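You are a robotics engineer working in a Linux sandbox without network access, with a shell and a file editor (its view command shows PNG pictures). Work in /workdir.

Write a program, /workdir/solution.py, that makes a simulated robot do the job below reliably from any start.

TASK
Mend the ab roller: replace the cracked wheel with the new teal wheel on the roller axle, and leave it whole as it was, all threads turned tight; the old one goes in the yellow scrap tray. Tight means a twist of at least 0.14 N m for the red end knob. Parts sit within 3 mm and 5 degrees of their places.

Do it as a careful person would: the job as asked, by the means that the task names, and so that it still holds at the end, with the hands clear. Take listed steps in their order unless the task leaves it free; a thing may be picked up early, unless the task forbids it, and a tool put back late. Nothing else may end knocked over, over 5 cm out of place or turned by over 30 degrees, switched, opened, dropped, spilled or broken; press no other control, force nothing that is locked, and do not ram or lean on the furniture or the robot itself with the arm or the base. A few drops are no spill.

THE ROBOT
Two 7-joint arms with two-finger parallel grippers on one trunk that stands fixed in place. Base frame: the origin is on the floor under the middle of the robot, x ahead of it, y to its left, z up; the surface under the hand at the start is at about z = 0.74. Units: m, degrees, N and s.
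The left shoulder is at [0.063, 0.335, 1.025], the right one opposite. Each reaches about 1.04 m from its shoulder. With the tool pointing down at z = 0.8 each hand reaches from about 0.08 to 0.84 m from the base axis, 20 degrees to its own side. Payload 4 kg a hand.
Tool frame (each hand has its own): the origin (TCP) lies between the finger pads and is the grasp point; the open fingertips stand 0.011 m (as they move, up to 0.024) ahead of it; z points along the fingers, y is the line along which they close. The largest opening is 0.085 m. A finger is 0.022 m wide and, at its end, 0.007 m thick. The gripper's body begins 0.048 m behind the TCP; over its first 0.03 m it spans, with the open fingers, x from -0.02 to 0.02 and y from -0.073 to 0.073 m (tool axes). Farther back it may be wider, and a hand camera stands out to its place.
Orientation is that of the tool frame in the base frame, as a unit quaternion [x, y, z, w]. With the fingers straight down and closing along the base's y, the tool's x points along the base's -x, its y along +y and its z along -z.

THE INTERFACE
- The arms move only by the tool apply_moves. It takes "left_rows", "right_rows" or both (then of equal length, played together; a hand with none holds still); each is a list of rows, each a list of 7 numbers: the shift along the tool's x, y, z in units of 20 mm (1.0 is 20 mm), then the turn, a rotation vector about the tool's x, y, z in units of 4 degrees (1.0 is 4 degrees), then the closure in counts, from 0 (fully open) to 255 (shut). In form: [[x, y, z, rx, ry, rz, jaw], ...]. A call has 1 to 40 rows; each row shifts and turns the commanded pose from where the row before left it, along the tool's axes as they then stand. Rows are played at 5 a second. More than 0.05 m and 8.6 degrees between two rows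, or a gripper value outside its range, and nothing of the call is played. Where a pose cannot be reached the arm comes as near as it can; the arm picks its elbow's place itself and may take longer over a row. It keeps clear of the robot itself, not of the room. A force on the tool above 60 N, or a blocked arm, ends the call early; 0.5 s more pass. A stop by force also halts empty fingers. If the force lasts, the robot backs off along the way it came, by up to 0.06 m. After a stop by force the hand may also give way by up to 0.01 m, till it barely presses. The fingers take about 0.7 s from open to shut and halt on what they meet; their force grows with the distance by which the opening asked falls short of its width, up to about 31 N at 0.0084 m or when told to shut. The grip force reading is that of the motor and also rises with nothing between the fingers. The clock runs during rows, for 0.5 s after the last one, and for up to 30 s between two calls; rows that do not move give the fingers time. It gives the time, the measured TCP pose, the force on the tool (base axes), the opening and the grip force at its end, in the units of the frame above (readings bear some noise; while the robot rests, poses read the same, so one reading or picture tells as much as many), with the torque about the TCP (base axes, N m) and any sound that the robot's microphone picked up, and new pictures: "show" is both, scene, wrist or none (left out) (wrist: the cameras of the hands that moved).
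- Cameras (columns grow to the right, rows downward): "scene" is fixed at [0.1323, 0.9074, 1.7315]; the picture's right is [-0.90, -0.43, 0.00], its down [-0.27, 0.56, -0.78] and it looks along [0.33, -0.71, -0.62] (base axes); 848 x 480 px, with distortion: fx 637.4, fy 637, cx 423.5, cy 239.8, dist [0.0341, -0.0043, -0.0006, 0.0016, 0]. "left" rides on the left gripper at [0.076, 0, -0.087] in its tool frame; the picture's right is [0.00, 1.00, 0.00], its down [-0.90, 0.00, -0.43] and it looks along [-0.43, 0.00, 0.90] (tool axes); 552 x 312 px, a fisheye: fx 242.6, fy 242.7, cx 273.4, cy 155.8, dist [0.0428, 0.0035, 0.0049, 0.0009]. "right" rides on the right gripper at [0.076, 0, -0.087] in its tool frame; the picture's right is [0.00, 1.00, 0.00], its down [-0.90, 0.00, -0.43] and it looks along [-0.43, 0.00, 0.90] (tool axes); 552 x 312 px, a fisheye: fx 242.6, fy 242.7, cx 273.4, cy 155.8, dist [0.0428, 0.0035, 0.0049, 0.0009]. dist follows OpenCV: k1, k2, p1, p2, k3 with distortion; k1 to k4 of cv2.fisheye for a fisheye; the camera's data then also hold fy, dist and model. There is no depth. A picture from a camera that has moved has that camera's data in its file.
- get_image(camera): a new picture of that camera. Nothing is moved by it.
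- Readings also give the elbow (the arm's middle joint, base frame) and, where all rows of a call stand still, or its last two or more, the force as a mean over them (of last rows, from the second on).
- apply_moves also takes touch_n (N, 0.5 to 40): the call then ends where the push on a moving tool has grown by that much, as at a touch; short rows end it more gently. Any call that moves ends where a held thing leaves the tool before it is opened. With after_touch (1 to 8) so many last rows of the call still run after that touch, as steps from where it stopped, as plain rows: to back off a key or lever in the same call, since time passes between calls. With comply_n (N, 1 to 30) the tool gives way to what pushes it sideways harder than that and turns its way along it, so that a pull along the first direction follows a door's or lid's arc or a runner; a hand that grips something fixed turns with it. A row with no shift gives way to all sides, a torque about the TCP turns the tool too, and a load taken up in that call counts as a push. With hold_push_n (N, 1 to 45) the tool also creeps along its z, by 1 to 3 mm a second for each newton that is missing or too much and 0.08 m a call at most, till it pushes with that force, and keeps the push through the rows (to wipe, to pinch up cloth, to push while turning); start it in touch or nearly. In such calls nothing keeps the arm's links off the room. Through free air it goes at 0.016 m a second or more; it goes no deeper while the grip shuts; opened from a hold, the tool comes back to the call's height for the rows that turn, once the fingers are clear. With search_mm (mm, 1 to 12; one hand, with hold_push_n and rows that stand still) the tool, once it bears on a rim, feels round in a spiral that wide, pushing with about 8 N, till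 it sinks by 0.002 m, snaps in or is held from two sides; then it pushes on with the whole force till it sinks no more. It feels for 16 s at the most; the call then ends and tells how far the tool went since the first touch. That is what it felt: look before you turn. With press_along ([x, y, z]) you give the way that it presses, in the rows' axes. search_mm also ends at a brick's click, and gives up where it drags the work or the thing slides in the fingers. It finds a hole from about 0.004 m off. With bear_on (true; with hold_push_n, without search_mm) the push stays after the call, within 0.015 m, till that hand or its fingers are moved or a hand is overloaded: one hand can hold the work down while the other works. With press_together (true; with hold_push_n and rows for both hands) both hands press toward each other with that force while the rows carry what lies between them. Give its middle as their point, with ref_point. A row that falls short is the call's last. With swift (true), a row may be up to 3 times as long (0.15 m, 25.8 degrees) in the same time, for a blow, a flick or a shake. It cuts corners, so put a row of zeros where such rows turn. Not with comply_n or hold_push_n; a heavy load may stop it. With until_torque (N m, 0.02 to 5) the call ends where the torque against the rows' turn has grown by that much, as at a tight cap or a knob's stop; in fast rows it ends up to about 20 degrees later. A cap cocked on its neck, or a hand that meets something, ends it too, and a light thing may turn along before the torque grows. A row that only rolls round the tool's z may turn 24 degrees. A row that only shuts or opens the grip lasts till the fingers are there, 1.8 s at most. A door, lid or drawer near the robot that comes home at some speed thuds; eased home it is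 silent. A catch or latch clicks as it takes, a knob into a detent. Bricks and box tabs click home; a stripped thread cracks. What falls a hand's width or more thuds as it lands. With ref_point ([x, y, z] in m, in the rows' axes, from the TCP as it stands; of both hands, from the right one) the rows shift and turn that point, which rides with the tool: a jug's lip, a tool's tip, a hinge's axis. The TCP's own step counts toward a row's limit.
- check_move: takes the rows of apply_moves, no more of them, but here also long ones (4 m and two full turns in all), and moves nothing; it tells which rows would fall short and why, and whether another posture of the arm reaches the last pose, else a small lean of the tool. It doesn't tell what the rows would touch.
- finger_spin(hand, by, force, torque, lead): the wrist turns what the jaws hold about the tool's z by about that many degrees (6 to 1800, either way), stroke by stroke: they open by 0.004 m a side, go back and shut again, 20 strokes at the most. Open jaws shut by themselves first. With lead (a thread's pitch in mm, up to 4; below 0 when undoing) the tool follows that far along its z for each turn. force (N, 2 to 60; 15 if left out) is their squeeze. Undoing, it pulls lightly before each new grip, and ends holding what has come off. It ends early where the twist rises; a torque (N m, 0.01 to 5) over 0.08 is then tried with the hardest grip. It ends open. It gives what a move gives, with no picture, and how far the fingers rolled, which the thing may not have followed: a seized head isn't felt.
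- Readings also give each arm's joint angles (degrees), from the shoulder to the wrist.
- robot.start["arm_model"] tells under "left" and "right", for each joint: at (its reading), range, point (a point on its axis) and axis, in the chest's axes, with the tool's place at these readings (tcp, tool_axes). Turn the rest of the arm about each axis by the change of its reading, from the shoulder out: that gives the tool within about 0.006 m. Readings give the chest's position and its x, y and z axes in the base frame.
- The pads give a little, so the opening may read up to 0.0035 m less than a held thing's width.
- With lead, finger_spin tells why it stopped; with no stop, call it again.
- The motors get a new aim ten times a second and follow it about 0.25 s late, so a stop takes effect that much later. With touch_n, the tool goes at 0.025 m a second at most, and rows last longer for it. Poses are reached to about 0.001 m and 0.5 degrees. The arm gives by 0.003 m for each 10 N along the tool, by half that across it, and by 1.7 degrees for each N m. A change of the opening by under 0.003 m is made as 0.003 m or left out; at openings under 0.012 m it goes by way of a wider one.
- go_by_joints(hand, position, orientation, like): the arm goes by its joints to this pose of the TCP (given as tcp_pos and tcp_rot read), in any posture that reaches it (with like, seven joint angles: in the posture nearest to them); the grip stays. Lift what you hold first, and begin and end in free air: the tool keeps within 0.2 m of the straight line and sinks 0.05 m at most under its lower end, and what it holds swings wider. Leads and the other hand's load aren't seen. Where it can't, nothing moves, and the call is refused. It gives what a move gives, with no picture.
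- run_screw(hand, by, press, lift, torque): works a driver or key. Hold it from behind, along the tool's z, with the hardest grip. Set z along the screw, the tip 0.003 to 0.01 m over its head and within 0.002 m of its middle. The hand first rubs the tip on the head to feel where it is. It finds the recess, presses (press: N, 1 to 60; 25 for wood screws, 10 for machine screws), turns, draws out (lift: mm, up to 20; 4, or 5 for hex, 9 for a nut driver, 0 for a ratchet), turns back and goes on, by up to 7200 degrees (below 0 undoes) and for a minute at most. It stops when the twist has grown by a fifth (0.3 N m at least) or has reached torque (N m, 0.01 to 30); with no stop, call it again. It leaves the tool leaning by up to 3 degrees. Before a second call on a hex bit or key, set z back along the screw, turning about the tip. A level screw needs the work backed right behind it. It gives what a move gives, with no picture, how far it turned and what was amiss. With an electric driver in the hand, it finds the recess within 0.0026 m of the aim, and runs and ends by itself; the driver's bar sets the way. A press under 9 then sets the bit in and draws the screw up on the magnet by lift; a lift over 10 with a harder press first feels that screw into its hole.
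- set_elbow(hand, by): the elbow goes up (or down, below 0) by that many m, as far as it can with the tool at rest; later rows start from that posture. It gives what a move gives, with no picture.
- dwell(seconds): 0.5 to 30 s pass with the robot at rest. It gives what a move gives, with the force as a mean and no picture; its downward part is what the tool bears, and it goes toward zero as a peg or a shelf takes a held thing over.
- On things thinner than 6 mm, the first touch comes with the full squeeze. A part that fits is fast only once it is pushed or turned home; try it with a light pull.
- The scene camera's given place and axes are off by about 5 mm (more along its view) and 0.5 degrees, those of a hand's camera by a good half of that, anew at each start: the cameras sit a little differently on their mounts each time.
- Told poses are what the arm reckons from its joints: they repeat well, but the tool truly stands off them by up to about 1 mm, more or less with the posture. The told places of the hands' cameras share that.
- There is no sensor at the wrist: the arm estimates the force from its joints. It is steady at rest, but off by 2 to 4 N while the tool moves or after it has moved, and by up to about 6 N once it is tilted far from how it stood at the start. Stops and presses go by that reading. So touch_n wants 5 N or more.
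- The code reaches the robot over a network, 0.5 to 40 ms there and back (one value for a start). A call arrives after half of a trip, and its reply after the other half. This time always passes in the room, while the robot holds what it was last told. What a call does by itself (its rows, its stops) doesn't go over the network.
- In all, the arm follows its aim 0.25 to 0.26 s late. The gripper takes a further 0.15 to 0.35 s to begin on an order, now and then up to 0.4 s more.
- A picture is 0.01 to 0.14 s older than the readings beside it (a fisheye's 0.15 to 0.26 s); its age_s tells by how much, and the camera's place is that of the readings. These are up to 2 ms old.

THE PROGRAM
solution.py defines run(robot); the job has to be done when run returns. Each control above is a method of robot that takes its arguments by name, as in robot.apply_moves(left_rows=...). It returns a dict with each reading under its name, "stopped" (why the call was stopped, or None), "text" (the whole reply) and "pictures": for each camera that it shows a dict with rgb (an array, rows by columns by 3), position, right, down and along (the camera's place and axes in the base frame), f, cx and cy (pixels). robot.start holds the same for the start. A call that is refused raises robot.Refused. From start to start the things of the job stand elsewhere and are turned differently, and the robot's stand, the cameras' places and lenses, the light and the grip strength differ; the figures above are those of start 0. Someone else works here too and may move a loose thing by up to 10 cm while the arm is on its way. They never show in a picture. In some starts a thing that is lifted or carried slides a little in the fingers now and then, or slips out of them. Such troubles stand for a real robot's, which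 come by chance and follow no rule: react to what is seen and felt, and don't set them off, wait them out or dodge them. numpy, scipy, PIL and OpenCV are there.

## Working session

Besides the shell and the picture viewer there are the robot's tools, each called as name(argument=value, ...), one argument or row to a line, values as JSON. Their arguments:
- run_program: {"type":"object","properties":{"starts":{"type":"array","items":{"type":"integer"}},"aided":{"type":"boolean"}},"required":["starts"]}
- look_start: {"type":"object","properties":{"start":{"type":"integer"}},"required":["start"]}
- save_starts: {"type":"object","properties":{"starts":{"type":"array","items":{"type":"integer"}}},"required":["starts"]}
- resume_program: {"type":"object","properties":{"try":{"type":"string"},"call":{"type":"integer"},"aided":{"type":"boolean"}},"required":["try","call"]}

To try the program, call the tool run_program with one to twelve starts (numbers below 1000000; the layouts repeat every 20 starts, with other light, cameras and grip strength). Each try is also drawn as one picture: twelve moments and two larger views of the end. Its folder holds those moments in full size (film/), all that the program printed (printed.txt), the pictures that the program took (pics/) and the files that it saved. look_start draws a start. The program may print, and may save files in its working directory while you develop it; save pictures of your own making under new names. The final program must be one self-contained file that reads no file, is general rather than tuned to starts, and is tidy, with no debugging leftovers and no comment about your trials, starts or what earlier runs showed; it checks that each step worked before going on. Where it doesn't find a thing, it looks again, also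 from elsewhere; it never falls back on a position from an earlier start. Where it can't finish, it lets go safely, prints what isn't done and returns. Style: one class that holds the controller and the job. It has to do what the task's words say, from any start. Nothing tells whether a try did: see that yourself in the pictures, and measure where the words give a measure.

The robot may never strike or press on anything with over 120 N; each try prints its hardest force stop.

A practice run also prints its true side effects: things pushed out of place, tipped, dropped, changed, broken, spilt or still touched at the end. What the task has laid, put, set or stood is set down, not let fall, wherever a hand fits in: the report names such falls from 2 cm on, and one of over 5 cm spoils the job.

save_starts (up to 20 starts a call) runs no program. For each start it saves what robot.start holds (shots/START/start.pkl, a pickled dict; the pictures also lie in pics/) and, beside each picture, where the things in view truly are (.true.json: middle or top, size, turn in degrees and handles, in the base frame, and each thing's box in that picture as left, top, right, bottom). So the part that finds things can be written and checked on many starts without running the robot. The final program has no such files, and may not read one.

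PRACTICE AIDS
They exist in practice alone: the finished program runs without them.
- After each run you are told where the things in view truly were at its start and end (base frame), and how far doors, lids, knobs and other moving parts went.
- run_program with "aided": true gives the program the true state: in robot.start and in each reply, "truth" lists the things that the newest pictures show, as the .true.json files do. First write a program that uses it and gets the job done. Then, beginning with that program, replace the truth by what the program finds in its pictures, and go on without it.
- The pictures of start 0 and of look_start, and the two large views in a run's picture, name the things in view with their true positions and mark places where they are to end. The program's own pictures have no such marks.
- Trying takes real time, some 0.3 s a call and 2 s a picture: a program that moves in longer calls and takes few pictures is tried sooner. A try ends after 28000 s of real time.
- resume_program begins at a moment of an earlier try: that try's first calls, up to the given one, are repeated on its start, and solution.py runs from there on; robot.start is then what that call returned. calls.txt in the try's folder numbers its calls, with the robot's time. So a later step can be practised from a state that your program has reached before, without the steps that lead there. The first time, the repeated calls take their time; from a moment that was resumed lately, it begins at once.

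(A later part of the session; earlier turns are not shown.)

```bash
mkdir -p /workdir/dev && cd /workdir && cat > dev/m1.py <<'E'
from collections import namedtuple
import cv2
import numpy as np
from scipy.spatial.transform import Rotation

UP = np.array([0.0, 0.0, 1.0])
BOARD = 0.748
STUD_TOP = 1.034
TRAY_FLOOR = 0.752
TRAVEL = 1.085
LEAD = 0.00125
TILT = 42.0
HEADING = {'left': -90.0, 'right': 90.0}
SHOULDER = {'left': np.array([0.06, 0.33, 1.025]), 'right': np.array([0.06, -0.33, 1.025])}
Part = namedtuple('Part', 'name hand width radius height seat pinch spot')
KNOB = Part('red end knob', 'right', 0.033, 0.017, 0.018, 1.024, 0.0, (-0.16, -0.06))
GRIP = Part('black grip', 'right', 0.030, 0.015, 0.085, 0.938, 0.052, (-0.15, -0.16))
COLLAR = Part('white collar', 'right', 0.042, 0.021, 0.012, 0.926, 0.002, (-0.15, -0.26))
WHEEL = Part('upper teal wheel', 'left', 0.044, 0.075, 0.034, 0.892, 0.024, (-0.07, 0.20))
SPACER = Part('orange spacer', 'right', 0.038, 0.019, 0.014, 0.878, 0.002, (-0.15, -0.36))
CRACKED = Part('cracked wheel', 'right', 0.044, 0.075, 0.034, 0.844, 0.024, None)
NEW = Part('new teal wheel', 'left', 0.044, 0.075, 0.034, 0.844, 0.024, (0.035, 0.33))


class Mender:
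    def __init__(self, robot):
        self.robot = robot
        self.state = dict(robot.start)
        self.jaw = {'left': 0, 'right': 0}
        self.place = {}
        self.axle = None

    @staticmethod
    def ahead(heading):
        return np.array([np.cos(np.radians(heading)), np.sin(np.radians(heading)), 0.0])

    def frame(self, heading, tilt=0.0):
        f, a = self.ahead(heading), np.radians(tilt)
        z, x = f * np.sin(a) - UP * np.cos(a), -f * np.cos(a) - UP * np.sin(a)
        return np.column_stack([x, np.cross(z, x), z])

    def plumb(self, hand, pos, heading, reach=0.731):
        out = pos - SHOULDER[hand]
        side = np.cross(out, UP) / np.hypot(out[0], out[1])
        for lean in np.arange(0, 30, 0.25):
            rot = Rotation.from_rotvec(side * np.radians(lean)).as_matrix() @ self.frame(heading)
            if np.linalg.norm(out - 0.3094 * rot[:, 2]) < reach:
                break
        return rot

    def pose(self, hand):
        return np.array(self.state[hand + '_tcp_pos']), Rotation.from_quat(self.state[hand + '_tcp_rot']).as_matrix()

    def call(self, name, **args):
        reply = getattr(self.robot, name)(**args)
        self.state.update(reply)
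        return reply['stopped']

    def play(self, hand, rows, **options):
        rows = [[float(v) for v in row] + [self.jaw[hand]] for row in rows]
        for i in range(0, len(rows), 40):
            stopped = self.call('apply_moves', **{hand + '_rows': rows[i:i + 40]}, **options)
            if stopped:
                return stopped

    def move(self, hand, pos, rot=None, step=0.04, **options):
        p0, r0 = self.pose(hand)
        turn = Rotation.from_matrix(r0.T @ (r0 if rot is None else rot)).as_rotvec()
        n = int(max(np.linalg.norm(pos - p0) / step, np.degrees(np.linalg.norm(turn)) / 8)) + 1
        rows = [[*Rotation.from_rotvec(-turn * i / n).apply(r0.T @ (pos - p0)) / (0.02 * n), *np.degrees(turn) / (4 * n)]
                for i in range(n)]
        return self.play(hand, rows, **options)

    def settle(self, hand, pos, rot, step=0.04):
        self.move(hand, pos, rot, step)
        for _ in range(2):
            if np.linalg.norm(self.pose(hand)[0] - pos) > 0.0006:
                self.move(hand, pos, rot)

    def feel(self, hand, pos, rot=None, force=6):
        return self.move(hand, pos, rot, step=0.005, touch_n=force)

    def roll(self, hand, angle):
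        n = int(abs(angle) / 23.9) + 1
        return self.play(hand, [[0, 0, 0, 0, 0, angle / (4 * n)]] * n)

    def fingers(self, hand, width):
        self.jaw[hand] = int(np.clip(round((0.0853 - width) / 0.000335), 0, 255))
        self.play(hand, [[0] * 6])
        return self.state[hand + '_width']

    def travel(self, hand, pos, rot):
        here, turned = self.pose(hand)
        if here[2] < TRAVEL - 0.01:
            self.move(hand, np.r_[here[:2], TRAVEL], turned)
        self.move(hand, np.r_[pos[:2], max(pos[2], TRAVEL)], rot)
        if pos[2] < TRAVEL:
            self.move(hand, pos, rot)

    def rest(self, hand):
        self.travel(hand, self.axle - 0.22 * self.ahead(HEADING[hand]) + [-0.04, 0, TRAVEL], self.frame(HEADING[hand], TILT))

    def by_joints(self, hand, pos, rot, like):
        self.call('go_by_joints', hand=hand, position=[float(v) for v in pos],
                  orientation=[float(v) for v in Rotation.from_matrix(rot).as_quat()], like=like)

    def look(self, hand, tag=None):
        self.call('dwell', seconds=0.5)
        return self.robot.get_image(camera=hand)['pictures'][hand]

    def grasp(self, part, foot, rot):
        tip = np.sqrt(0.0571 ** 2 - (part.width / 2 - 0.005) ** 2) - 0.032
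        return foot + part.pinch * UP - rot @ [0.011, 0, tip]

    def survey(self):
        self.move('right', np.array([0.45, -0.14, 1.16]), self.frame(0))
        self.move('left', np.array([0.45, 0.16, 1.16]), self.frame(0))
        self.look('right', 'survey'); self.look('left', 'survey')
        self.axle = self.true(KNOB) * [1, 1, 0]
        self.place[NEW] = self.true(NEW)
        self.tray = self.true('scrap')

    def calibrate(self, hand):
        sign = 1 if hand == 'left' else -1
        pos = self.axle + [-0.02, 0.02 * sign, 1.10]
        self.move(hand, pos, self.plumb(hand, pos, 0, 0.71))
        self.look(hand, 'cal')
        for _ in range(2):
            self.roll(hand, -135 * sign)
            self.look(hand, 'cal')
        rot = self.frame(HEADING[hand], TILT)
        self.move(hand, self.axle - 0.07 * self.ahead(HEADING[hand]) + TRAVEL * UP, rot)
        self.look(hand, 'cal')
        self.move(hand, self.axle - 0.07 * self.ahead(HEADING[hand]) + 0.97 * UP, rot)
        self.look(hand, 'cal')
        self.rest(hand)
        self.look(hand, 'rest')

    def pick(self, part):
        hand = part.hand
        self.jaw[hand] = 60
        for _ in range(4):
            if part is KNOB:
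                rot = self.frame(90); target = self.place[part] + 0.026 * UP; hover = target + 0.05 * UP
            else:
                rot = self.frame(HEADING[hand], TILT)
                target = self.grasp(part, self.place[part], rot)
                hover = target + 0.065 * UP - 0.035 * self.ahead(HEADING[hand])
            self.travel(hand, hover, rot)
            self.look(hand, 'hover ' + part.name)
            foot = self.true(part)
            moved = np.linalg.norm(foot - self.place[part])
            target = target + foot - self.place[part]
            self.place[part] = foot
            if moved < 0.012:
                break
            print('MOVED', part.name, moved)
        self.settle(hand, target + 0.014 * UP, rot)
        self.feel(hand, target, rot)
        self.look(hand, 'before ' + part.name)
        self.fingers(hand, 0)
        self.move(hand, target + 0.02 * UP, rot, step=0.01)
        self.look(hand, 'lifted ' + part.name)
        self.offset = self.pose(hand)[0] - self.true(part)

    def take_off(self, part):
        hand = part.hand
        self.jaw[hand] = 60
        rot = self.frame(HEADING[hand], TILT)
        target = self.grasp(part, self.axle + part.seat * UP, rot)
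        self.travel(hand, target + 0.06 * UP - 0.06 * self.ahead(HEADING[hand]), rot)
        self.look(hand, 'onaxle ' + part.name)
        self.settle(hand, target + 0.012 * UP, rot, step=0.02)
        self.feel(hand, target, rot)
        self.fingers(hand, 0)
        self.look(hand, 'gripped ' + part.name)
        self.offset = target - self.axle - part.seat * UP
        rise = STUD_TOP + 0.012 - part.seat
        for share in (0.5, 1):
            self.move(hand, target + share * rise * UP, rot, step=0.005, touch_n=12)
        self.look(hand, 'off ' + part.name)

    def set_down(self, part, foot, low=False):
        hand = part.hand
        rot = self.frame(90) if part is KNOB else self.pose(hand)[1]
        target = foot + self.offset
        if not low:
            self.move(hand, np.r_[target[:2], self.pose(hand)[0][2]], rot)
        self.move(hand, target + 0.015 * UP, rot)
        self.look(hand, 'lowered ' + part.name)
        self.feel(hand, target - 0.008 * UP, rot)
        self.fingers(hand, 0.065)
        self.place[part] = foot
        self.move(hand, target + 0.065 * UP - (0 if part is KNOB else 0.035) * self.ahead(HEADING[hand]), rot)
        self.look(hand, 'parked ' + part.name)

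    def park(self, part, low=False):
        self.set_down(part, self.axle + [*part.spot, BOARD], low)

    def put_on(self, part):
        hand = part.hand
        rot = self.frame(HEADING[hand], TILT)
        here = self.pose(hand)[0]
        self.move(hand, np.r_[here[:2], STUD_TOP + 0.012 + self.offset[2]], rot)
        self.settle(hand, self.axle + self.offset + (STUD_TOP + 0.012) * UP, rot)
        self.look(hand, 'above ' + part.name)
        self.look('left' if hand == 'right' else 'right', 'watch ' + part.name)
        self.offset = self.pose(hand)[0] - self.true(part)
        base = self.axle + self.offset
        for a, b in [(0, 0), (2, 0), (-2, 0), (0, 2), (0, -2), (4, 0), (-4, 0), (2, 2), (-2, 2), (2, -2), (-2, -2)]:
            aim = base + np.array([b, a, 0]) / 1000
            if a or b:
                self.settle(hand, aim + (self.pose(hand)[0][2] - aim[2] + 0.006) * UP, rot)
            if not self.feel(hand, aim + 1.0 * UP, rot):
                break
            print('RETRY', part.name, self.pose(hand)[0][2] - self.offset[2])
        self.feel(hand, aim + (part.seat + 0.01) * UP, rot, 10)
        self.feel(hand, aim + (part.seat - 0.008) * UP, rot)
        self.fingers(hand, 0.065)
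        self.move(hand, aim + (part.seat + 0.06) * UP - 0.06 * self.ahead(HEADING[hand]), rot, step=0.02)
        self.look(hand, 'seated ' + part.name)

    def hold_axle(self):
        rot = self.frame(-75 + 180, -85)
        target = self.axle + 0.817 * UP - 0.010 * rot[:, 2]
        back = target - 0.11 * rot[:, 2]
        self.move('left', self.axle + [-0.04, 0.2, 1.17], self.frame(-90, TILT))
        self.by_joints('left', np.r_[back[:2], 1.17], rot, [-18, 20, -15, 110, 90, -75, -45])
        self.jaw['left'] = 90
        self.move('left', back + 0.01 * UP, rot)
        self.look('left', 'hold')
        self.settle('left', target - 0.095 * rot[:, 2], rot)
        self.feel('left', target, rot, 8)
        self.fingers('left', 0)

    def release_axle(self):
        self.fingers('left', 0.055)
        pos, rot = self.pose('left')
        back = pos - 0.11 * rot[:, 2]
        self.move('left', back, rot, step=0.02)
        self.move('left', np.r_[back[:2], 1.17], rot)
        self.by_joints('left', self.axle + [-0.04, 0.2, 1.17], self.frame(-90, TILT), self.posture)
        self.rest('left')

    def twist(self):
        return self.state['right_wrist_torque'][2], self.state['left_wrist_torque'][2]

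    def stroke(self, angle):
        n = int(abs(angle) / 47.9) + 1
        half = [[0, 0, 0, 0, 0, angle / (8 * n)]] * n
        return self.play('right', half + [[0, 0, angle / 360 * LEAD / 0.02, 0, 0, 0]] + half)

    def unscrew(self):
        hand = 'right'
        pos = self.axle + 1.046 * UP
        self.jaw[hand] = 100
        self.move(hand, pos + 0.04 * UP, self.plumb(hand, pos + 0.04 * UP, 70))
        self.look(hand, 'overknob')
        for k in range(12):
            rot = self.plumb(hand, pos + 0.002 * UP, 70)
            self.settle(hand, pos, rot, step=0.01)
            if k == 0: self.look(hand, 'atknob')
            self.fingers(hand, 0)
            self.stroke(-280)
            pos = pos + 280 / 360 * LEAD * UP
            self.look(hand, 'stroke')
            if k >= 5:
                high = pos + 0.012 * UP
                if not self.move(hand, high, self.plumb(hand, high, 350), step=0.003, touch_n=7):
                    break
                self.move(hand, pos, self.plumb(hand, pos, 350))
            self.fingers(hand, 0.046)
            self.roll(hand, 280)
        self.undone = 280 * k
        self.look(hand, 'off red end knob')
        high = pos + 0.03 * UP
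        self.move(hand, high, self.plumb(hand, high, 350))
        self.roll(hand, 260)
        self.offset = self.pose(hand)[0] - self.true(KNOB)

    def screw_on(self):
        hand = 'right'
        here = self.pose(hand)[0]
        self.move(hand, np.r_[here[:2], 1.08], self.frame(90))
        self.roll(hand, -260)
        high = self.axle + 1.08 * UP
        self.move(hand, high, self.plumb(hand, high, 350))
        self.hold_axle()
        self.fingers('left', 0.030 - 0.0060)
        high = self.axle + (STUD_TOP + 0.008 + self.offset[2]) * UP
        self.settle(hand, high, self.plumb(hand, high, 350), step=0.01)
        self.look(hand, 'above red end knob')
        self.offset = self.pose(hand)[0] - self.true(KNOB)
        pos = self.axle + self.offset + 1.031 * UP
        rot = self.plumb(hand, pos, 350)
        self.settle(hand, pos + 0.008 * UP, self.plumb(hand, pos + 0.008 * UP, 350))
        self.feel(hand, pos - 0.006 * UP, rot, 7)
        self.look(hand, 'entered')
        pos = self.axle + (1.031 + self.offset[2]) * UP
        done = 0
        while done < 3200:
            fast = done + 280 <= self.undone - 150
            base = self.twist()
            turned = 0
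            while turned < 279:
                step = 280 if fast else 35
                self.stroke(step); turned += step; done += step
                now = self.twist()
                print('TW', done, base, now)
                if not fast and (now[0] - base[0] - now[1] + base[1]) / 2 > 0.2:
                    for _ in range(2):
                        self.stroke(10); now = self.twist(); print('TW+', now)
                    self.look(hand, 'tight')
                    self.fingers(hand, 0.046)
                    print('TIGHT', done, now, self.twist())
                    self.move(hand, pos + 0.04 * UP, self.plumb(hand, pos + 0.04 * UP, 350 - turned))
                    if 350 - turned > 200: self.roll(hand, 350 - turned - 90)
                    return
            self.look(hand, 'stroke')
            pos = pos - 280 / 360 * LEAD * UP
            self.fingers(hand, 0.046)
            self.roll(hand, -280)
            self.settle(hand, pos, self.plumb(hand, pos + 0.002 * UP, 350))
            self.fingers(hand, 0)

    def mend(self):
        self.survey()
        self.move('right', np.array([0.42, -0.3, 1.16]), self.frame(0))
        self.calibrate('left')
        self.posture = self.state['left_joint angles']
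        self.calibrate('right')
        self.pick(NEW)
        self.park(NEW, low=True)
        self.rest('left')
        self.hold_axle()
        self.unscrew()
        self.park(KNOB)
        self.rest('right')
        self.release_axle()
        for part in (GRIP, COLLAR, WHEEL, SPACER):
            self.take_off(part)
            self.park(part)
            if part is not GRIP and part is not SPACER: self.rest(part.hand)
        self.take_off(CRACKED)
        self.look('left', 'tray')
        self.set_down(CRACKED, self.true('scrap'))
        self.rest('right')
        for part in (NEW, SPACER, WHEEL, COLLAR, GRIP):
            self.pick(part)
            self.put_on(part)
            if part is not COLLAR and part is not GRIP: self.rest(part.hand)
        self.pick(KNOB)
        self.screw_on()
        self.rest('right')
        self.release_axle()
        self.look('left', 'end'); self.look('right', 'end')
E
cat > dev/d1.py <<'E'

import pickle, traceback
_log = open('log.txt', 'w')
def print(*a):
    _log.write(' '.join(str(v) for v in a)+'\n'); _log.flush()
def r_(v, k=1): return np.round(np.asarray(v, float), k).tolist()
class Dev(Mender):
    def __init__(s, robot):
        super().__init__(robot); s.T = {}; s.n = 0; s.note(robot.start.get('truth'))
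    def note(s, truth):
        teal = [t for t in truth or [] if t['name'] == 'teal wheel']
        for t in truth or []:
            if t['name'] != 'teal wheel': s.T[t['name']] = t
        for t in teal:
            names = [NEW.name, WHEEL.name]
            if all(n in s.T for n in names):
                if len(teal) == 2:
                    d = lambda t, n: np.linalg.norm(np.array(t['centre'])-s.T[n]['centre'])
                    if d(teal[0], names[0])+d(teal[1], names[1]) > d(teal[0], names[1])+d(teal[1], names[0]): names.reverse()
                    s.T[names[0]], s.T[names[1]] = teal; break
                cur = getattr(s, 'cur', None)
                near = min(names, key=lambda n: np.linalg.norm(np.array(t['centre'])-s.T[n]['centre']))
                if cur in names and np.linalg.norm(np.array(t['centre'])-s.T[near]['centre']) > .003: near = cur
                s.T[near] = t
            else: s.T[names[t['centre'][2] > .85]] = t
    def true(s, part):
        if isinstance(part, str): return np.array(s.T[part]['top'])
        return np.array(s.T[part.name]['centre'])-part.height/2*UP
    def look(s, hand, tag=None):
        s.call('dwell', seconds=0.5)
        rep = s.robot.get_image(camera=hand); p = rep['pictures'][hand]
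        name = tag.split(' ', 1)[1] if ' ' in tag else KNOB.name if tag in ('stroke', 'entered', 'tight', 'atknob') else None
        s.cur = name; s.note(rep.get('truth')); s.n += 1
        pos, rot = s.pose(hand)
        pickle.dump({'pic': p, 'tag': tag, 'hand': hand, 'pose': (pos, rot), 'width': s.state[hand+'_width'], 'truth': rep.get('truth'), 'T': s.T}, open('%03d_%s.pkl' % (s.n, tag.replace(' ', '_')), 'wb'))
        t = s.T.get(name)
        print('LOOK', s.n, s.state['t'], tag, 'w', s.state[hand+'_width'], *((t['centre'], 'tilt', t['tilt'], 'yaw', t['yaw'], 'intool', r_(rot.T@(t['centre']-pos)*1e3)) if t else ()), 'axle', *[s.T.get('roller axle', {}).get(k) for k in ('centre', 'yaw')])
        return p
    def move(s, hand, pos, rot=None, step=0.04, **o):
        st = super().move(hand, pos, rot, step, **o); q, Q = s.pose(hand)
        print('  go', hand[0], r_(pos, 4), 'err', r_((q-pos)*1e3), r_(np.degrees(Rotation.from_matrix(Q.T@(Q if rot is None else rot)).magnitude())), 'F', s.state[hand+'_ft_force'], 'J', r_(s.state[hand+'_joint angles'], 0), 'STOP '+st[:150] if st else '')
        return st
    def call(s, name, **a):
        st = super().call(name, **a)
        extra = {k: v for k, v in s.state.items() if 'sound' in k or 'heard' in k or 'micro' in k}
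        for k in extra: s.state.pop(k)
        if extra or (st and 'touch_n' not in a): print('  !!', s.state['t'], name, st, extra)
        return st
    def fingers(s, hand, width):
        w = super().fingers(hand, width); print('  jaw', hand[0], width, w, s.state[hand+'_gripper_force'], s.state[hand+'_ft_force']); return w
def run(robot):
    try: Dev(robot).mend()
    except Exception: print(traceback.format_exc())
E
cat dev/m1.py dev/d1.py > solution.py; cd /tmp && python3 -c "exec(open('/workdir/solution.py').read())"
```

```text
(no output)
```

run_program(
  starts=[10,6],
  aided=true,
)

```text
start 10: the program ran to its end; ended at 794 s after 570 calls; force stops 0; side effects: none; picture: runs/010_start10/film.png
truly, at the start (base frame, m): teal wheel middle [0.522, 0.205, 0.765], turned -86.0 degrees; orange spacer middle [0.49, 0.03, 0.885], turned -90.0 degrees; teal wheel middle [0.49, 0.03, 0.909], turned -90.0 degrees; white collar middle [0.49, 0.03, 0.932], turned -90.0 degrees; black grip middle [0.49, 0.03, 0.98], turned -90.0 degrees; red end knob middle [0.49, 0.03, 1.033], turned -90.0 degrees; cracked wheel middle [0.49, 0.03, 0.861], turned -90.0 degrees; scrap top [0.5, -0.185, 0.752], turned -90.0 degrees; roller axle middle [0.49, 0.03, 0.894], turned -90.0 degrees; yellow scrap tray middle [0.5, -0.185, 0.762], turned -90.0 degrees; repair stand middle [0.49, 0.03, 0.773], turned -90.0 degrees; ab roller board middle [0.44, 0.03, 0.744], turned -90.0 degrees
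truly, at the end (base frame, m): teal wheel middle [0.49, 0.03, 0.861], turned -99.0 degrees; orange spacer middle [0.49, 0.029, 0.885], turned -99.0 degrees; teal wheel middle [0.49, 0.029, 0.909], turned -99.0 degrees; white collar middle [0.316, -0.294, 0.754], turned -91.0 degrees; black grip middle [0.491, 0.03, 0.968], turned -100.0 degrees; red end knob middle [0.49, 0.03, 1.033], turned -24.0 degrees; cracked wheel middle [0.5, -0.184, 0.769], turned -87.0 degrees; scrap top [0.5, -0.185, 0.752], turned -90.0 degrees; roller axle middle [0.49, 0.03, 0.894], turned -99.0 degrees; yellow scrap tray middle [0.5, -0.185, 0.762], turned -90.0 degrees; repair stand middle [0.491, 0.03, 0.773], turned -90.0 degrees; ab roller board middle [0.44, 0.03, 0.744], turned -90.0 degrees; leaflet middle [0.715, 0.03, 0.873], turned -90.0 degrees

start 6: the program ran to its end; ended at 832 s after 566 calls; force stops 0; side effects: none; picture: runs/010_start6/film.png
truly, at the start (base frame, m): teal wheel middle [0.659, 0.285, 0.765], turned 179.0 degrees; orange spacer middle [0.64, -0.02, 0.885], turned -90.0 degrees; teal wheel middle [0.64, -0.02, 0.909], turned -90.0 degrees; white collar middle [0.64, -0.02, 0.932], turned -90.0 degrees; black grip middle [0.64, -0.02, 0.98], turned -90.0 degrees; red end knob middle [0.64, -0.02, 1.033], turned -90.0 degrees; cracked wheel middle [0.64, -0.02, 0.861], turned -90.0 degrees; scrap top [0.65, -0.235, 0.752], turned -90.0 degrees; roller axle middle [0.64, -0.02, 0.894], turned -90.0 degrees; yellow scrap tray middle [0.65, -0.235, 0.762], turned -90.0 degrees; ab roller board middle [0.59, -0.02, 0.744], turned -90.0 degrees
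truly, at the end (base frame, m): teal wheel middle [0.64, -0.02, 0.861], turned 164.0 degrees; teal wheel middle [0.64, -0.02, 0.909], turned -103.0 degrees; white collar middle [0.64, -0.021, 0.932], turned -104.0 degrees; black grip middle [0.64, -0.019, 0.98], turned -103.0 degrees; red end knob middle [0.64, -0.02, 1.033], turned -23.0 degrees; cracked wheel middle [0.651, -0.234, 0.769], turned -88.0 degrees; scrap top [0.65, -0.235, 0.752], turned -90.0 degrees; roller axle middle [0.64, -0.02, 0.894], turned -102.0 degrees; yellow scrap tray middle [0.65, -0.235, 0.762], turned -90.0 degrees; repair stand middle [0.64, -0.02, 0.773], turned -90.0 degrees; ab roller board middle [0.59, -0.02, 0.744], turned -90.0 degrees; leaflet middle [0.865, -0.02, 0.873], turned -90.0 degrees
```

```bash
cd /workdir; grep -v "^  go" runs/010_start10/log.txt | cut -c1-230 | grep -v "jaw r 0.046"
```

```text
LOOK 1 3.3 survey w 0.0852 axle [0.49, 0.03, 0.894] -90.0
LOOK 2 4.4 survey w 0.0852 axle [0.49, 0.03, 0.894] -90.0
LOOK 3 8.7 cal w 0.0852 axle [0.49, 0.03, 0.894] -90.0
LOOK 4 12.2 cal w 0.0852 axle [0.49, 0.03, 0.894] -90.0
LOOK 5 16.0 cal w 0.0852 axle [0.49, 0.03, 0.894] -90.0
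LOOK 6 18.9 cal w 0.0852 axle [0.49, 0.03, 0.894] -90.0
LOOK 7 21.0 cal w 0.0852 axle [0.49, 0.03, 0.894] -90.0
LOOK 8 24.6 rest w 0.0852 axle [0.49, 0.03, 0.894] -90.0
LOOK 9 28.5 cal w 0.0852 axle [0.49, 0.03, 0.894] -90.0
LOOK 10 32.2 cal w 0.0852 axle [0.49, 0.03, 0.894] -90.0
LOOK 11 36.7 cal w 0.0852 axle [0.49, 0.03, 0.894] -90.0
LOOK 12 39.5 cal w 0.0852 axle [0.49, 0.03, 0.894] -90.0
LOOK 13 41.6 cal w 0.0852 axle [0.49, 0.03, 0.894] -90.0
LOOK 14 45.2 rest w 0.0852 axle [0.49, 0.03, 0.894] -90.0
LOOK 15 49.4 hover new teal wheel w 0.0651 [0.522, 0.205, 0.765] tilt 0 yaw -86.0 intool [33.7, 0.7, 100.0] axle [0.49, 0.03, 0.894] -90.0
LOOK 16 53.1 before new teal wheel w 0.0651 [0.522, 0.205, 0.765] tilt 0 yaw -86.0 intool [15.4, -0.4, 28.0] axle [0.49, 0.03, 0.894] -90.0
  jaw l 0 0.0429 26.2 [0.6, 0.2, 1.0]
LOOK 17 56.9 lifted new teal wheel w 0.0423 [0.522, 0.204, 0.784] tilt 0 yaw -86.0 intool [15.2, 0.3, 28.5] axle [0.49, 0.03, 0.894] -90.0
LOOK 18 59.2 lowered new teal wheel w 0.0423 [0.525, 0.36, 0.781] tilt 0 yaw -86.0 intool [15.1, 1.2, 28.8] axle [0.49, 0.03, 0.894] -90.0
  jaw l 0.065 0.0651 0.0 [-0.4, 0.7, 1.5]
LOOK 19 63.9 parked new teal wheel w 0.0651 [0.526, 0.36, 0.765] tilt 0 yaw -86.0 intool [32.9, 2.3, 99.3] axle [0.49, 0.03, 0.894] -90.0
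LOOK 20 85.7 hold w 0.0552 axle [0.49, 0.03, 0.894] -90.0
  jaw l 0 0.0297 25.7 [-4.0, 2.0, 2.1]
LOOK 21 96.2 overknob w 0.0525 axle [0.491, 0.03, 0.894] -90.0
LOOK 22 98.7 atknob w 0.0525 [0.492, 0.03, 1.033] tilt 0 yaw -90.0 intool [-0.8, -1.9, 13.6] axle [0.491, 0.03, 0.894] -90.0
  jaw r 0 0.0339 25.9 [-0.3, 0.8, 3.2]
LOOK 23 106.0 stroke w 0.0339 [0.491, 0.03, 1.034] tilt 0 yaw -170.0 intool [-1.1, 0.0, 13.9] axle [0.491, 0.03, 0.894] -89.0
  jaw r 0 0.0336 25.6 [1.0, 0.2, 2.0]
LOOK 24 121.8 stroke w 0.0336 [0.49, 0.03, 1.035] tilt 0 yaw 109.0 intool [0.2, -0.2, 13.4] axle [0.491, 0.03, 0.894] -89.0
  jaw r 0 0.0327 26.3 [0.8, 1.1, 0.7]
LOOK 25 137.7 stroke w 0.0327 [0.491, 0.03, 1.036] tilt 0 yaw 29.0 intool [-1.1, 0.3, 12.8] axle [0.491, 0.03, 0.894] -88.0
  jaw r 0 0.0327 25.6 [0.7, 0.7, 0.1]
LOOK 26 153.0 stroke w 0.0327 [0.49, 0.03, 1.037] tilt 0 yaw -51.0 intool [0.3, 0.1, 13.0] axle [0.491, 0.03, 0.894] -88.0
  jaw r 0 0.0336 25.6 [0.3, 0.4, 0.9]
LOOK 27 169.0 stroke w 0.0336 [0.491, 0.03, 1.038] tilt 0 yaw -131.0 intool [-0.7, 0.1, 13.3] axle [0.491, 0.03, 0.894] -88.0
  jaw r 0 0.0339 26.1 [0.7, -0.5, 0.2]
LOOK 28 185.1 stroke w 0.0339 [0.491, 0.03, 1.039] tilt 0 yaw 149.0 intool [-1.1, -0.3, 13.1] axle [0.491, 0.03, 0.894] -87.0
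  jaw r 0 0.0333 25.8 [0.1, 0.1, 2.2]
LOOK 29 201.2 stroke w 0.0333 [0.491, 0.03, 1.039] tilt 0 yaw 69.0 intool [-0.7, 0.2, 13.9] axle [0.491, 0.03, 0.894] -87.0
  jaw r 0 0.0327 25.9 [-0.5, 1.1, 1.0]
LOOK 30 218.0 stroke w 0.0327 [0.491, 0.029, 1.04] tilt 0 yaw -11.0 intool [-1.0, -0.3, 14.2] axle [0.491, 0.03, 0.894] -87.0
LOOK 31 220.3 off red end knob w 0.0327 [0.49, 0.03, 1.052] tilt 0 yaw -11.0 intool [-0.2, -0.3, 13.3] axle [0.491, 0.03, 0.894] -87.0
LOOK 32 230.2 lowered red end knob w 0.0327 [0.33, -0.031, 0.791] tilt 0 yaw 89.0 intool [-0.1, 0.1, 14.3] axle [0.491, 0.03, 0.894] -87.0
  jaw r 0.065 0.0648 0.0 [-0.5, 0.6, 0.5]
LOOK 33 235.0 parked red end knob w 0.0648 [0.329, -0.031, 0.757] tilt 0 yaw 89.0 intool [0.5, 1.0, 97.4] axle [0.491, 0.03, 0.894] -87.0
  jaw l 0.055 0.0549 0.0 [0.2, 3.5, 1.9]
LOOK 34 260.7 onaxle black grip w 0.0648 [0.491, 0.03, 0.98] tilt 0 yaw -87.0 intool [14.0, -1.5, 115.4] axle [0.491, 0.03, 0.894] -87.0
  jaw r 0 0.0288 26.0 [1.2, 0.3, 1.6]
LOOK 35 267.1 gripped black grip w 0.0288 [0.49, 0.03, 0.98] tilt 0 yaw -88.0 intool [17.4, -0.4, 32.4] axle [0.491, 0.03, 0.894] -87.0
LOOK 36 273.7 off black grip w 0.0288 [0.489, 0.032, 1.088] tilt 0 yaw -88.0 intool [16.6, 0.3, 32.2] axle [0.491, 0.03, 0.894] -87.0
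LOOK 37 278.7 lowered black grip w 0.0288 [0.339, -0.128, 0.806] tilt 0 yaw -88.0 intool [16.5, 0.3, 31.8] axle [0.491, 0.03, 0.894] -87.0
  jaw r 0.065 0.0648 0.1 [-0.3, 0.8, 0.9]
LOOK 38 283.5 parked black grip w 0.0648 [0.34, -0.129, 0.79] tilt 0 yaw -88.0 intool [34.3, 0.0, 103.9] axle [0.491, 0.03, 0.894] -87.0
LOOK 39 289.0 onaxle white collar w 0.0648 [0.491, 0.03, 0.932] tilt 0 yaw -87.0 intool [3.3, -0.3, 105.2] axle [0.491, 0.03, 0.894] -87.0
  jaw r 0 0.0405 24.7 [0.9, 0.8, 0.6]
LOOK 40 294.9 gripped white collar w 0.0405 [0.49, 0.03, 0.932] tilt 0 yaw -88.0 intool [8.4, 0.1, 19.9] axle [0.491, 0.03, 0.894] -87.0
LOOK 41 301.8 off white collar w 0.0405 [0.49, 0.031, 1.051] tilt 0 yaw -88.0 intool [8.0, 0.1, 20.3] axle [0.491, 0.03, 0.894] -87.0
LOOK 42 307.4 lowered white collar w 0.0405 [0.34, -0.231, 0.769] tilt 1 yaw -88.0 intool [8.2, -0.4, 19.6] axle [0.491, 0.03, 0.894] -87.0
  jaw r 0.065 0.0651 0.1 [-1.2, 1.4, 0.1]
LOOK 43 312.0 parked white collar w 0.0651 [0.341, -0.231, 0.754] tilt 0 yaw -88.0 intool [26.6, -1.9, 90.0] axle [0.491, 0.03, 0.894] -87.0
LOOK 44 319.0 onaxle upper teal wheel w 0.0648 [0.492, 0.03, 0.909] tilt 0 yaw -87.0 intool [11.2, 2.6, 112.8] axle [0.491, 0.03, 0.894] -87.0
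  jaw l 0 0.0423 25.9 [1.4, 2.3, 3.1]
LOOK 45 325.6 gripped upper teal wheel w 0.0423 [0.49, 0.03, 0.909] tilt 0 yaw -87.0 intool [15.0, 0.3, 27.5] axle [0.49, 0.03, 0.894] -87.0
LOOK 46 334.1 off upper teal wheel w 0.0423 [0.49, 0.029, 1.064] tilt 0 yaw -87.0 intool [14.7, 0.3, 27.9] axle [0.491, 0.03, 0.894] -87.0
LOOK 47 339.2 lowered upper teal wheel w 0.0423 [0.422, 0.229, 0.78] tilt 0 yaw -87.0 intool [16.1, 1.1, 27.4] axle [0.491, 0.03, 0.894] -87.0
  jaw l 0.065 0.0648 0.2 [0.0, 1.3, 1.7]
LOOK 48 344.2 parked upper teal wheel w 0.0648 [0.421, 0.23, 0.765] tilt 0 yaw -87.0 intool [32.7, 0.8, 99.5] axle [0.491, 0.03, 0.894] -87.0
LOOK 49 351.1 onaxle orange spacer w 0.0651 [0.492, 0.03, 0.885] tilt 0 yaw -87.0 intool [2.7, -2.1, 105.4] axle [0.491, 0.03, 0.894] -87.0
  jaw r 0 0.0369 25.7 [-0.9, 2.4, 0.5]
LOOK 50 356.0 gripped orange spacer w 0.0369 [0.49, 0.03, 0.885] tilt 0 yaw -87.0 intool [7.6, 0.1, 20.4] axle [0.491, 0.03, 0.894] -87.0
LOOK 51 364.9 off orange spacer w 0.0369 [0.489, 0.031, 1.052] tilt 0 yaw -87.0 intool [7.6, -0.1, 20.5] axle [0.491, 0.03, 0.894] -87.0
LOOK 52 370.5 lowered orange spacer w 0.0369 [0.339, -0.33, 0.77] tilt 0 yaw -87.0 intool [7.8, 0.5, 20.0] axle [0.491, 0.03, 0.894] -87.0
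  jaw r 0.065 0.0648 0.0 [0.5, 0.9, 0.4]
LOOK 53 375.2 parked orange spacer w 0.0645 [0.34, -0.331, 0.755] tilt 0 yaw -87.0 intool [25.9, 0.0, 90.6] axle [0.491, 0.03, 0.894] -87.0
LOOK 54 382.1 onaxle cracked wheel w 0.0645 [0.492, 0.03, 0.861] tilt 0 yaw -87.0 intool [10.3, -2.0, 113.7] axle [0.491, 0.03, 0.894] -87.0
  jaw r 0 0.0423 25.3 [0.5, 0.9, 3.4]
LOOK 55 388.1 gripped cracked wheel w 0.0423 [0.49, 0.031, 0.861] tilt 1 yaw -87.0 intool [15.2, -0.0, 29.4] axle [0.49, 0.031, 0.894] -87.0
LOOK 56 398.5 off cracked wheel w 0.0423 [0.49, 0.031, 1.061] tilt 1 yaw -87.0 intool [15.7, -0.8, 29.1] axle [0.491, 0.03, 0.894] -87.0
LOOK 57 399.5 tray w 0.0648 axle [0.491, 0.03, 0.894] -87.0
LOOK 58 404.2 lowered cracked wheel w 0.0423 [0.5, -0.185, 0.783] tilt 1 yaw -87.0 intool [15.1, -0.6, 29.2] axle [0.491, 0.03, 0.894] -87.0
  jaw r 0.065 0.0648 0.0 [-0.6, 1.1, 0.8]
LOOK 59 409.0 parked cracked wheel w 0.0648 [0.5, -0.184, 0.769] tilt 0 yaw -87.0 intool [32.3, -0.7, 99.8] axle [0.491, 0.03, 0.894] -87.0
LOOK 60 417.6 hover new teal wheel w 0.0648 [0.526, 0.36, 0.765] tilt 0 yaw -86.0 intool [32.4, 0.7, 99.4] axle [0.491, 0.03, 0.894] -87.0
LOOK 61 420.6 before new teal wheel w 0.0648 [0.526, 0.36, 0.765] tilt 0 yaw -86.0 intool [15.9, 0.2, 28.7] axle [0.491, 0.03, 0.894] -87.0
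  jaw l 0 0.0423 25.4 [-0.9, 1.1, 2.6]
LOOK 62 424.3 lifted new teal wheel w 0.0423 [0.527, 0.36, 0.783] tilt 1 yaw -86.0 intool [16.9, 1.4, 29.3] axle [0.491, 0.03, 0.894] -87.0
LOOK 63 432.7 above new teal wheel w 0.0423 [0.489, 0.03, 1.064] tilt 0 yaw -86.0 intool [16.4, 0.6, 28.6] axle [0.491, 0.03, 0.894] -87.0
LOOK 64 433.7 watch new teal wheel w 0.0648 [0.489, 0.03, 1.064] tilt 0 yaw -86.0 intool [-149.1, -40.1, 163.3] axle [0.491, 0.03, 0.894] -87.0
  jaw l 0.065 0.0651 0.0 [1.6, 1.6, 3.4]
LOOK 65 448.1 seated new teal wheel w 0.0651 [0.49, 0.031, 0.861] tilt 0 yaw -87.0 intool [13.0, 1.1, 112.3] axle [0.491, 0.03, 0.894] -87.0
LOOK 66 456.9 hover orange spacer w 0.0648 [0.34, -0.331, 0.755] tilt 0 yaw -87.0 intool [25.1, 0.7, 91.8] axle [0.491, 0.03, 0.894] -87.0
LOOK 67 460.3 before orange spacer w 0.0648 [0.34, -0.331, 0.755] tilt 0 yaw -87.0 intool [7.9, 0.0, 19.5] axle [0.491, 0.03, 0.894] -87.0
  jaw r 0 0.0363 25.1 [-0.5, 0.8, 0.9]
LOOK 68 464.0 lifted orange spacer w 0.0363 [0.34, -0.331, 0.774] tilt 0 yaw -87.0 intool [8.0, -0.4, 20.2] axle [0.491, 0.03, 0.894] -87.0
LOOK 69 472.4 above orange spacer w 0.0363 [0.49, 0.03, 1.053] tilt 0 yaw -87.0 intool [7.7, 0.1, 20.2] axle [0.491, 0.03, 0.894] -87.0
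LOOK 70 473.4 watch orange spacer w 0.0651 [0.49, 0.03, 1.053] tilt 0 yaw -87.0 intool [-141.6, 38.8, 170.0] axle [0.491, 0.03, 0.894] -87.0
  jaw r 0.065 0.0645 0.1 [1.4, 1.5, 1.4]
LOOK 71 486.4 seated orange spacer w 0.0645 [0.491, 0.03, 0.885] tilt 0 yaw -87.0 intool [3.0, -0.9, 104.7] axle [0.491, 0.03, 0.894] -88.0
LOOK 72 493.5 hover upper teal wheel w 0.0651 [0.421, 0.23, 0.765] tilt 0 yaw -87.0 intool [33.1, 1.1, 99.4] axle [0.491, 0.03, 0.894] -88.0
LOOK 73 497.9 before upper teal wheel w 0.0651 [0.421, 0.23, 0.765] tilt 0 yaw -87.0 intool [15.7, 0.1, 28.0] axle [0.491, 0.03, 0.894] -88.0
  jaw l 0 0.0423 25.8 [-1.8, 0.9, 6.2]
LOOK 74 501.5 lifted upper teal wheel w 0.0423 [0.422, 0.229, 0.784] tilt 0 yaw -87.0 intool [15.5, 0.8, 28.6] axle [0.491, 0.03, 0.894] -88.0
LOOK 75 506.3 above upper teal wheel w 0.0423 [0.489, 0.03, 1.064] tilt 0 yaw -88.0 intool [15.0, 0.3, 28.2] axle [0.491, 0.03, 0.894] -88.0
LOOK 76 507.3 watch upper teal wheel w 0.0645 [0.489, 0.03, 1.064] tilt 0 yaw -88.0 intool [-149.6, -38.8, 162.1] axle [0.491, 0.03, 0.894] -88.0
  jaw l 0.065 0.0648 0.0 [-0.2, 1.0, 2.4]
LOOK 77 519.9 seated upper teal wheel w 0.0648 [0.491, 0.03, 0.909] tilt 0 yaw -87.0 intool [10.7, 1.6, 113.4] axle [0.491, 0.03, 0.894] -88.0
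LOOK 78 526.6 hover white collar w 0.0645 [0.341, -0.231, 0.754] tilt 0 yaw -88.0 intool [25.4, -2.3, 91.7] axle [0.491, 0.03, 0.894] -88.0
LOOK 79 529.6 before white collar w 0.0645 [0.316, -0.294, 0.754] tilt 0 yaw -91.0 intool [55.5, 25.8, -21.6] axle [0.491, 0.03, 0.894] -88.0
  jaw r 0 0.0 19.2 [0.5, 1.1, 0.5]
LOOK 80 533.4 lifted white collar w 0.0 [0.316, -0.294, 0.754] tilt 0 yaw -91.0 intool [67.7, 24.6, -6.8] axle [0.491, 0.03, 0.894] -88.0
LOOK 81 540.5 above white collar w 0.0 [0.316, -0.294, 0.754] tilt 0 yaw -91.0 intool [508.0, 198.4, -4.7] axle [0.491, 0.03, 0.894] -88.0
LOOK 82 541.5 watch white collar w 0.0648 [0.316, -0.294, 0.754] tilt 0 yaw -91.0 intool [-181.7, -132.3, 610.1] axle [0.491, 0.03, 0.894] -88.0
  jaw r 0.065 0.0648 0.1 [-0.6, -0.3, 0.6]
LOOK 83 559.8 seated white collar w 0.0648 [0.316, -0.294, 0.754] tilt 0 yaw -91.0 intool [685.3, 269.9, -55.0] axle [0.491, 0.03, 0.894] -88.0
LOOK 84 566.5 hover black grip w 0.0648 [0.34, -0.129, 0.79] tilt 0 yaw -88.0 intool [34.0, 0.6, 103.8] axle [0.491, 0.03, 0.894] -88.0
LOOK 85 571.0 before black grip w 0.0648 [0.34, -0.129, 0.79] tilt 0 yaw -88.0 intool [17.7, -0.0, 30.6] axle [0.491, 0.03, 0.894] -88.0
  jaw r 0 0.0243 25.2 [-0.7, 0.3, 1.9]
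LOOK 86 574.2 lifted black grip w 0.0243 [0.34, -0.13, 0.81] tilt 1 yaw -88.0 intool [17.7, -0.2, 30.2] axle [0.491, 0.03, 0.894] -88.0
LOOK 87 581.8 above black grip w 0.0243 [0.49, 0.03, 1.089] tilt 1 yaw -88.0 intool [17.5, -0.3, 29.9] axle [0.491, 0.03, 0.894] -88.0
LOOK 88 582.8 watch black grip w 0.0648 [0.49, 0.03, 1.089] tilt 1 yaw -88.0 intool [-166.5, 40.7, 143.9] axle [0.491, 0.03, 0.894] -88.0
RETRY black grip 1.0148
  jaw r 0.065 0.0648 0.0 [-1.1, -0.2, 1.1]
LOOK 89 596.8 seated black grip w 0.0648 [0.491, 0.031, 0.968] tilt 0 yaw -89.0 intool [21.2, -1.5, 123.2] axle [0.491, 0.03, 0.894] -88.0
LOOK 90 602.3 hover red end knob w 0.0648 [0.329, -0.031, 0.757] tilt 0 yaw 89.0 intool [-1.4, -1.3, 67.4] axle [0.491, 0.03, 0.894] -88.0
LOOK 91 606.6 before red end knob w 0.0648 [0.329, -0.031, 0.757] tilt 0 yaw 89.0 intool [-0.0, 0.1, 17.6] axle [0.491, 0.03, 0.894] -88.0
  jaw r 0 0.0327 25.9 [-0.2, -0.2, 1.5]
LOOK 92 610.0 lifted red end knob w 0.0327 [0.329, -0.031, 0.776] tilt 0 yaw 89.0 intool [-0.2, 0.2, 17.5] axle [0.491, 0.03, 0.894] -88.0
LOOK 93 633.4 hold w 0.0549 axle [0.491, 0.03, 0.894] -88.0
  jaw l 0 0.0297 25.5 [-1.9, 1.9, -0.4]
  jaw l 0.024 0.0297 16.1 [-1.4, 1.9, -0.4]
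LOOK 94 643.4 above red end knob w 0.0327 [0.491, 0.03, 1.051] tilt 0 yaw -11.0 intool [-1.3, 0.2, 17.7] axle [0.491, 0.03, 0.894] -88.0
LOOK 95 646.5 entered w 0.0327 [0.489, 0.03, 1.04] tilt 0 yaw -12.0 intool [-0.4, 0.2, 17.9] axle [0.49, 0.03, 0.894] -88.0
TW 280 (-0.09, 0.11) (-0.01, -0.04)
LOOK 96 652.7 stroke w 0.0327 [0.49, 0.03, 1.039] tilt 0 yaw 69.0 intool [-0.5, -0.8, 17.8] axle [0.49, 0.03, 0.894] -87.0
  jaw r 0 0.0333 25.4 [-0.9, 1.6, -0.4]
TW 560 (0.01, 0.1) (-0.13, 0.28)
LOOK 97 668.9 stroke w 0.0333 [0.491, 0.029, 1.038] tilt 0 yaw 149.0 intool [0.6, -0.8, 17.6] axle [0.491, 0.03, 0.894] -87.0
  jaw r 0 0.0339 25.4 [-0.6, 0.5, 1.5]
TW 840 (0.05, 0.45) (-0.01, 0.19)
LOOK 98 684.4 stroke w 0.0339 [0.49, 0.031, 1.037] tilt 0 yaw -131.0 intool [-1.2, -0.6, 18.8] axle [0.49, 0.03, 0.894] -87.0
  jaw r 0 0.0339 25.5 [-0.4, 0.8, -0.3]
TW 1120 (0.11, 0.19) (-0.12, 0.02)
LOOK 99 700.0 stroke w 0.0339 [0.49, 0.03, 1.036] tilt 0 yaw -51.0 intool [0.1, 0.1, 17.4] axle [0.49, 0.03, 0.894] -87.0
  jaw r 0 0.0333 25.4 [-1.2, 0.0, 1.1]
TW 1400 (-0.07, 0.03) (-0.01, 0.02)
LOOK 100 716.0 stroke w 0.0327 [0.49, 0.03, 1.035] tilt 0 yaw 30.0 intool [-0.4, -0.3, 17.9] axle [0.49, 0.03, 0.894] -87.0
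  jaw r 0 0.0327 25.5 [-1.2, 0.2, 3.2]
TW 1680 (-0.12, 0.02) (0.04, -0.23)
LOOK 101 729.9 stroke w 0.0327 [0.49, 0.031, 1.034] tilt 0 yaw 109.0 intool [-0.7, -0.3, 18.7] axle [0.49, 0.03, 0.894] -87.0
  jaw r 0 0.0336 25.9 [-0.9, -0.4, 1.0]
TW 1715 (0.01, -0.06) (-0.18, 0.02)
TW 1750 (0.01, -0.06) (-0.11, -0.14)
TW 1785 (0.01, -0.06) (-0.07, 0.0)
TW 1820 (0.01, -0.06) (-0.08, -0.03)
TW 1855 (0.01, -0.06) (-0.04, -0.06)
TW 1890 (0.01, -0.06) (0.03, 0.03)
TW 1925 (0.01, -0.06) (-0.19, 0.05)
TW 1960 (0.01, -0.06) (-0.04, 0.0)
LOOK 102 749.3 stroke w 0.0336 [0.49, 0.03, 1.033] tilt 0 yaw -171.0 intool [0.1, -0.3, 18.2] axle [0.49, 0.03, 0.894] -86.0
  jaw r 0 0.0339 26.0 [-0.3, 0.4, 0.3]
TW 1995 (-0.09, 0.03) (-0.04, 0.06)
TW 2030 (-0.09, 0.03) (-0.01, 0.0)
TW 2065 (-0.09, 0.03) (-0.09, -0.06)
TW 2100 (-0.09, 0.03) (-0.08, -0.05)
TW 2135 (-0.09, 0.03) (0.03, 0.02)
TW 2170 (-0.09, 0.03) (0.21, -0.35)
TW+ (0.28, -0.52)
TW+ (0.24, -0.11)
LOOK 103 769.8 tight w 0.0327 [0.49, 0.03, 1.033] tilt 0 yaw -24.0 intool [1.0, 0.2, 17.3] axle [0.49, 0.03, 0.894] -99.0
TIGHT 2170 (0.24, -0.11) (0.02, -0.01)
  jaw l 0.055 0.0552 0.0 [0.5, 0.6, 1.0]
LOOK 104 792.9 end w 0.0549 axle [0.49, 0.03, 0.894] -99.0
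LOOK 105 794.0 end w 0.0456 axle [0.49, 0.03, 0.894] -99.0
```

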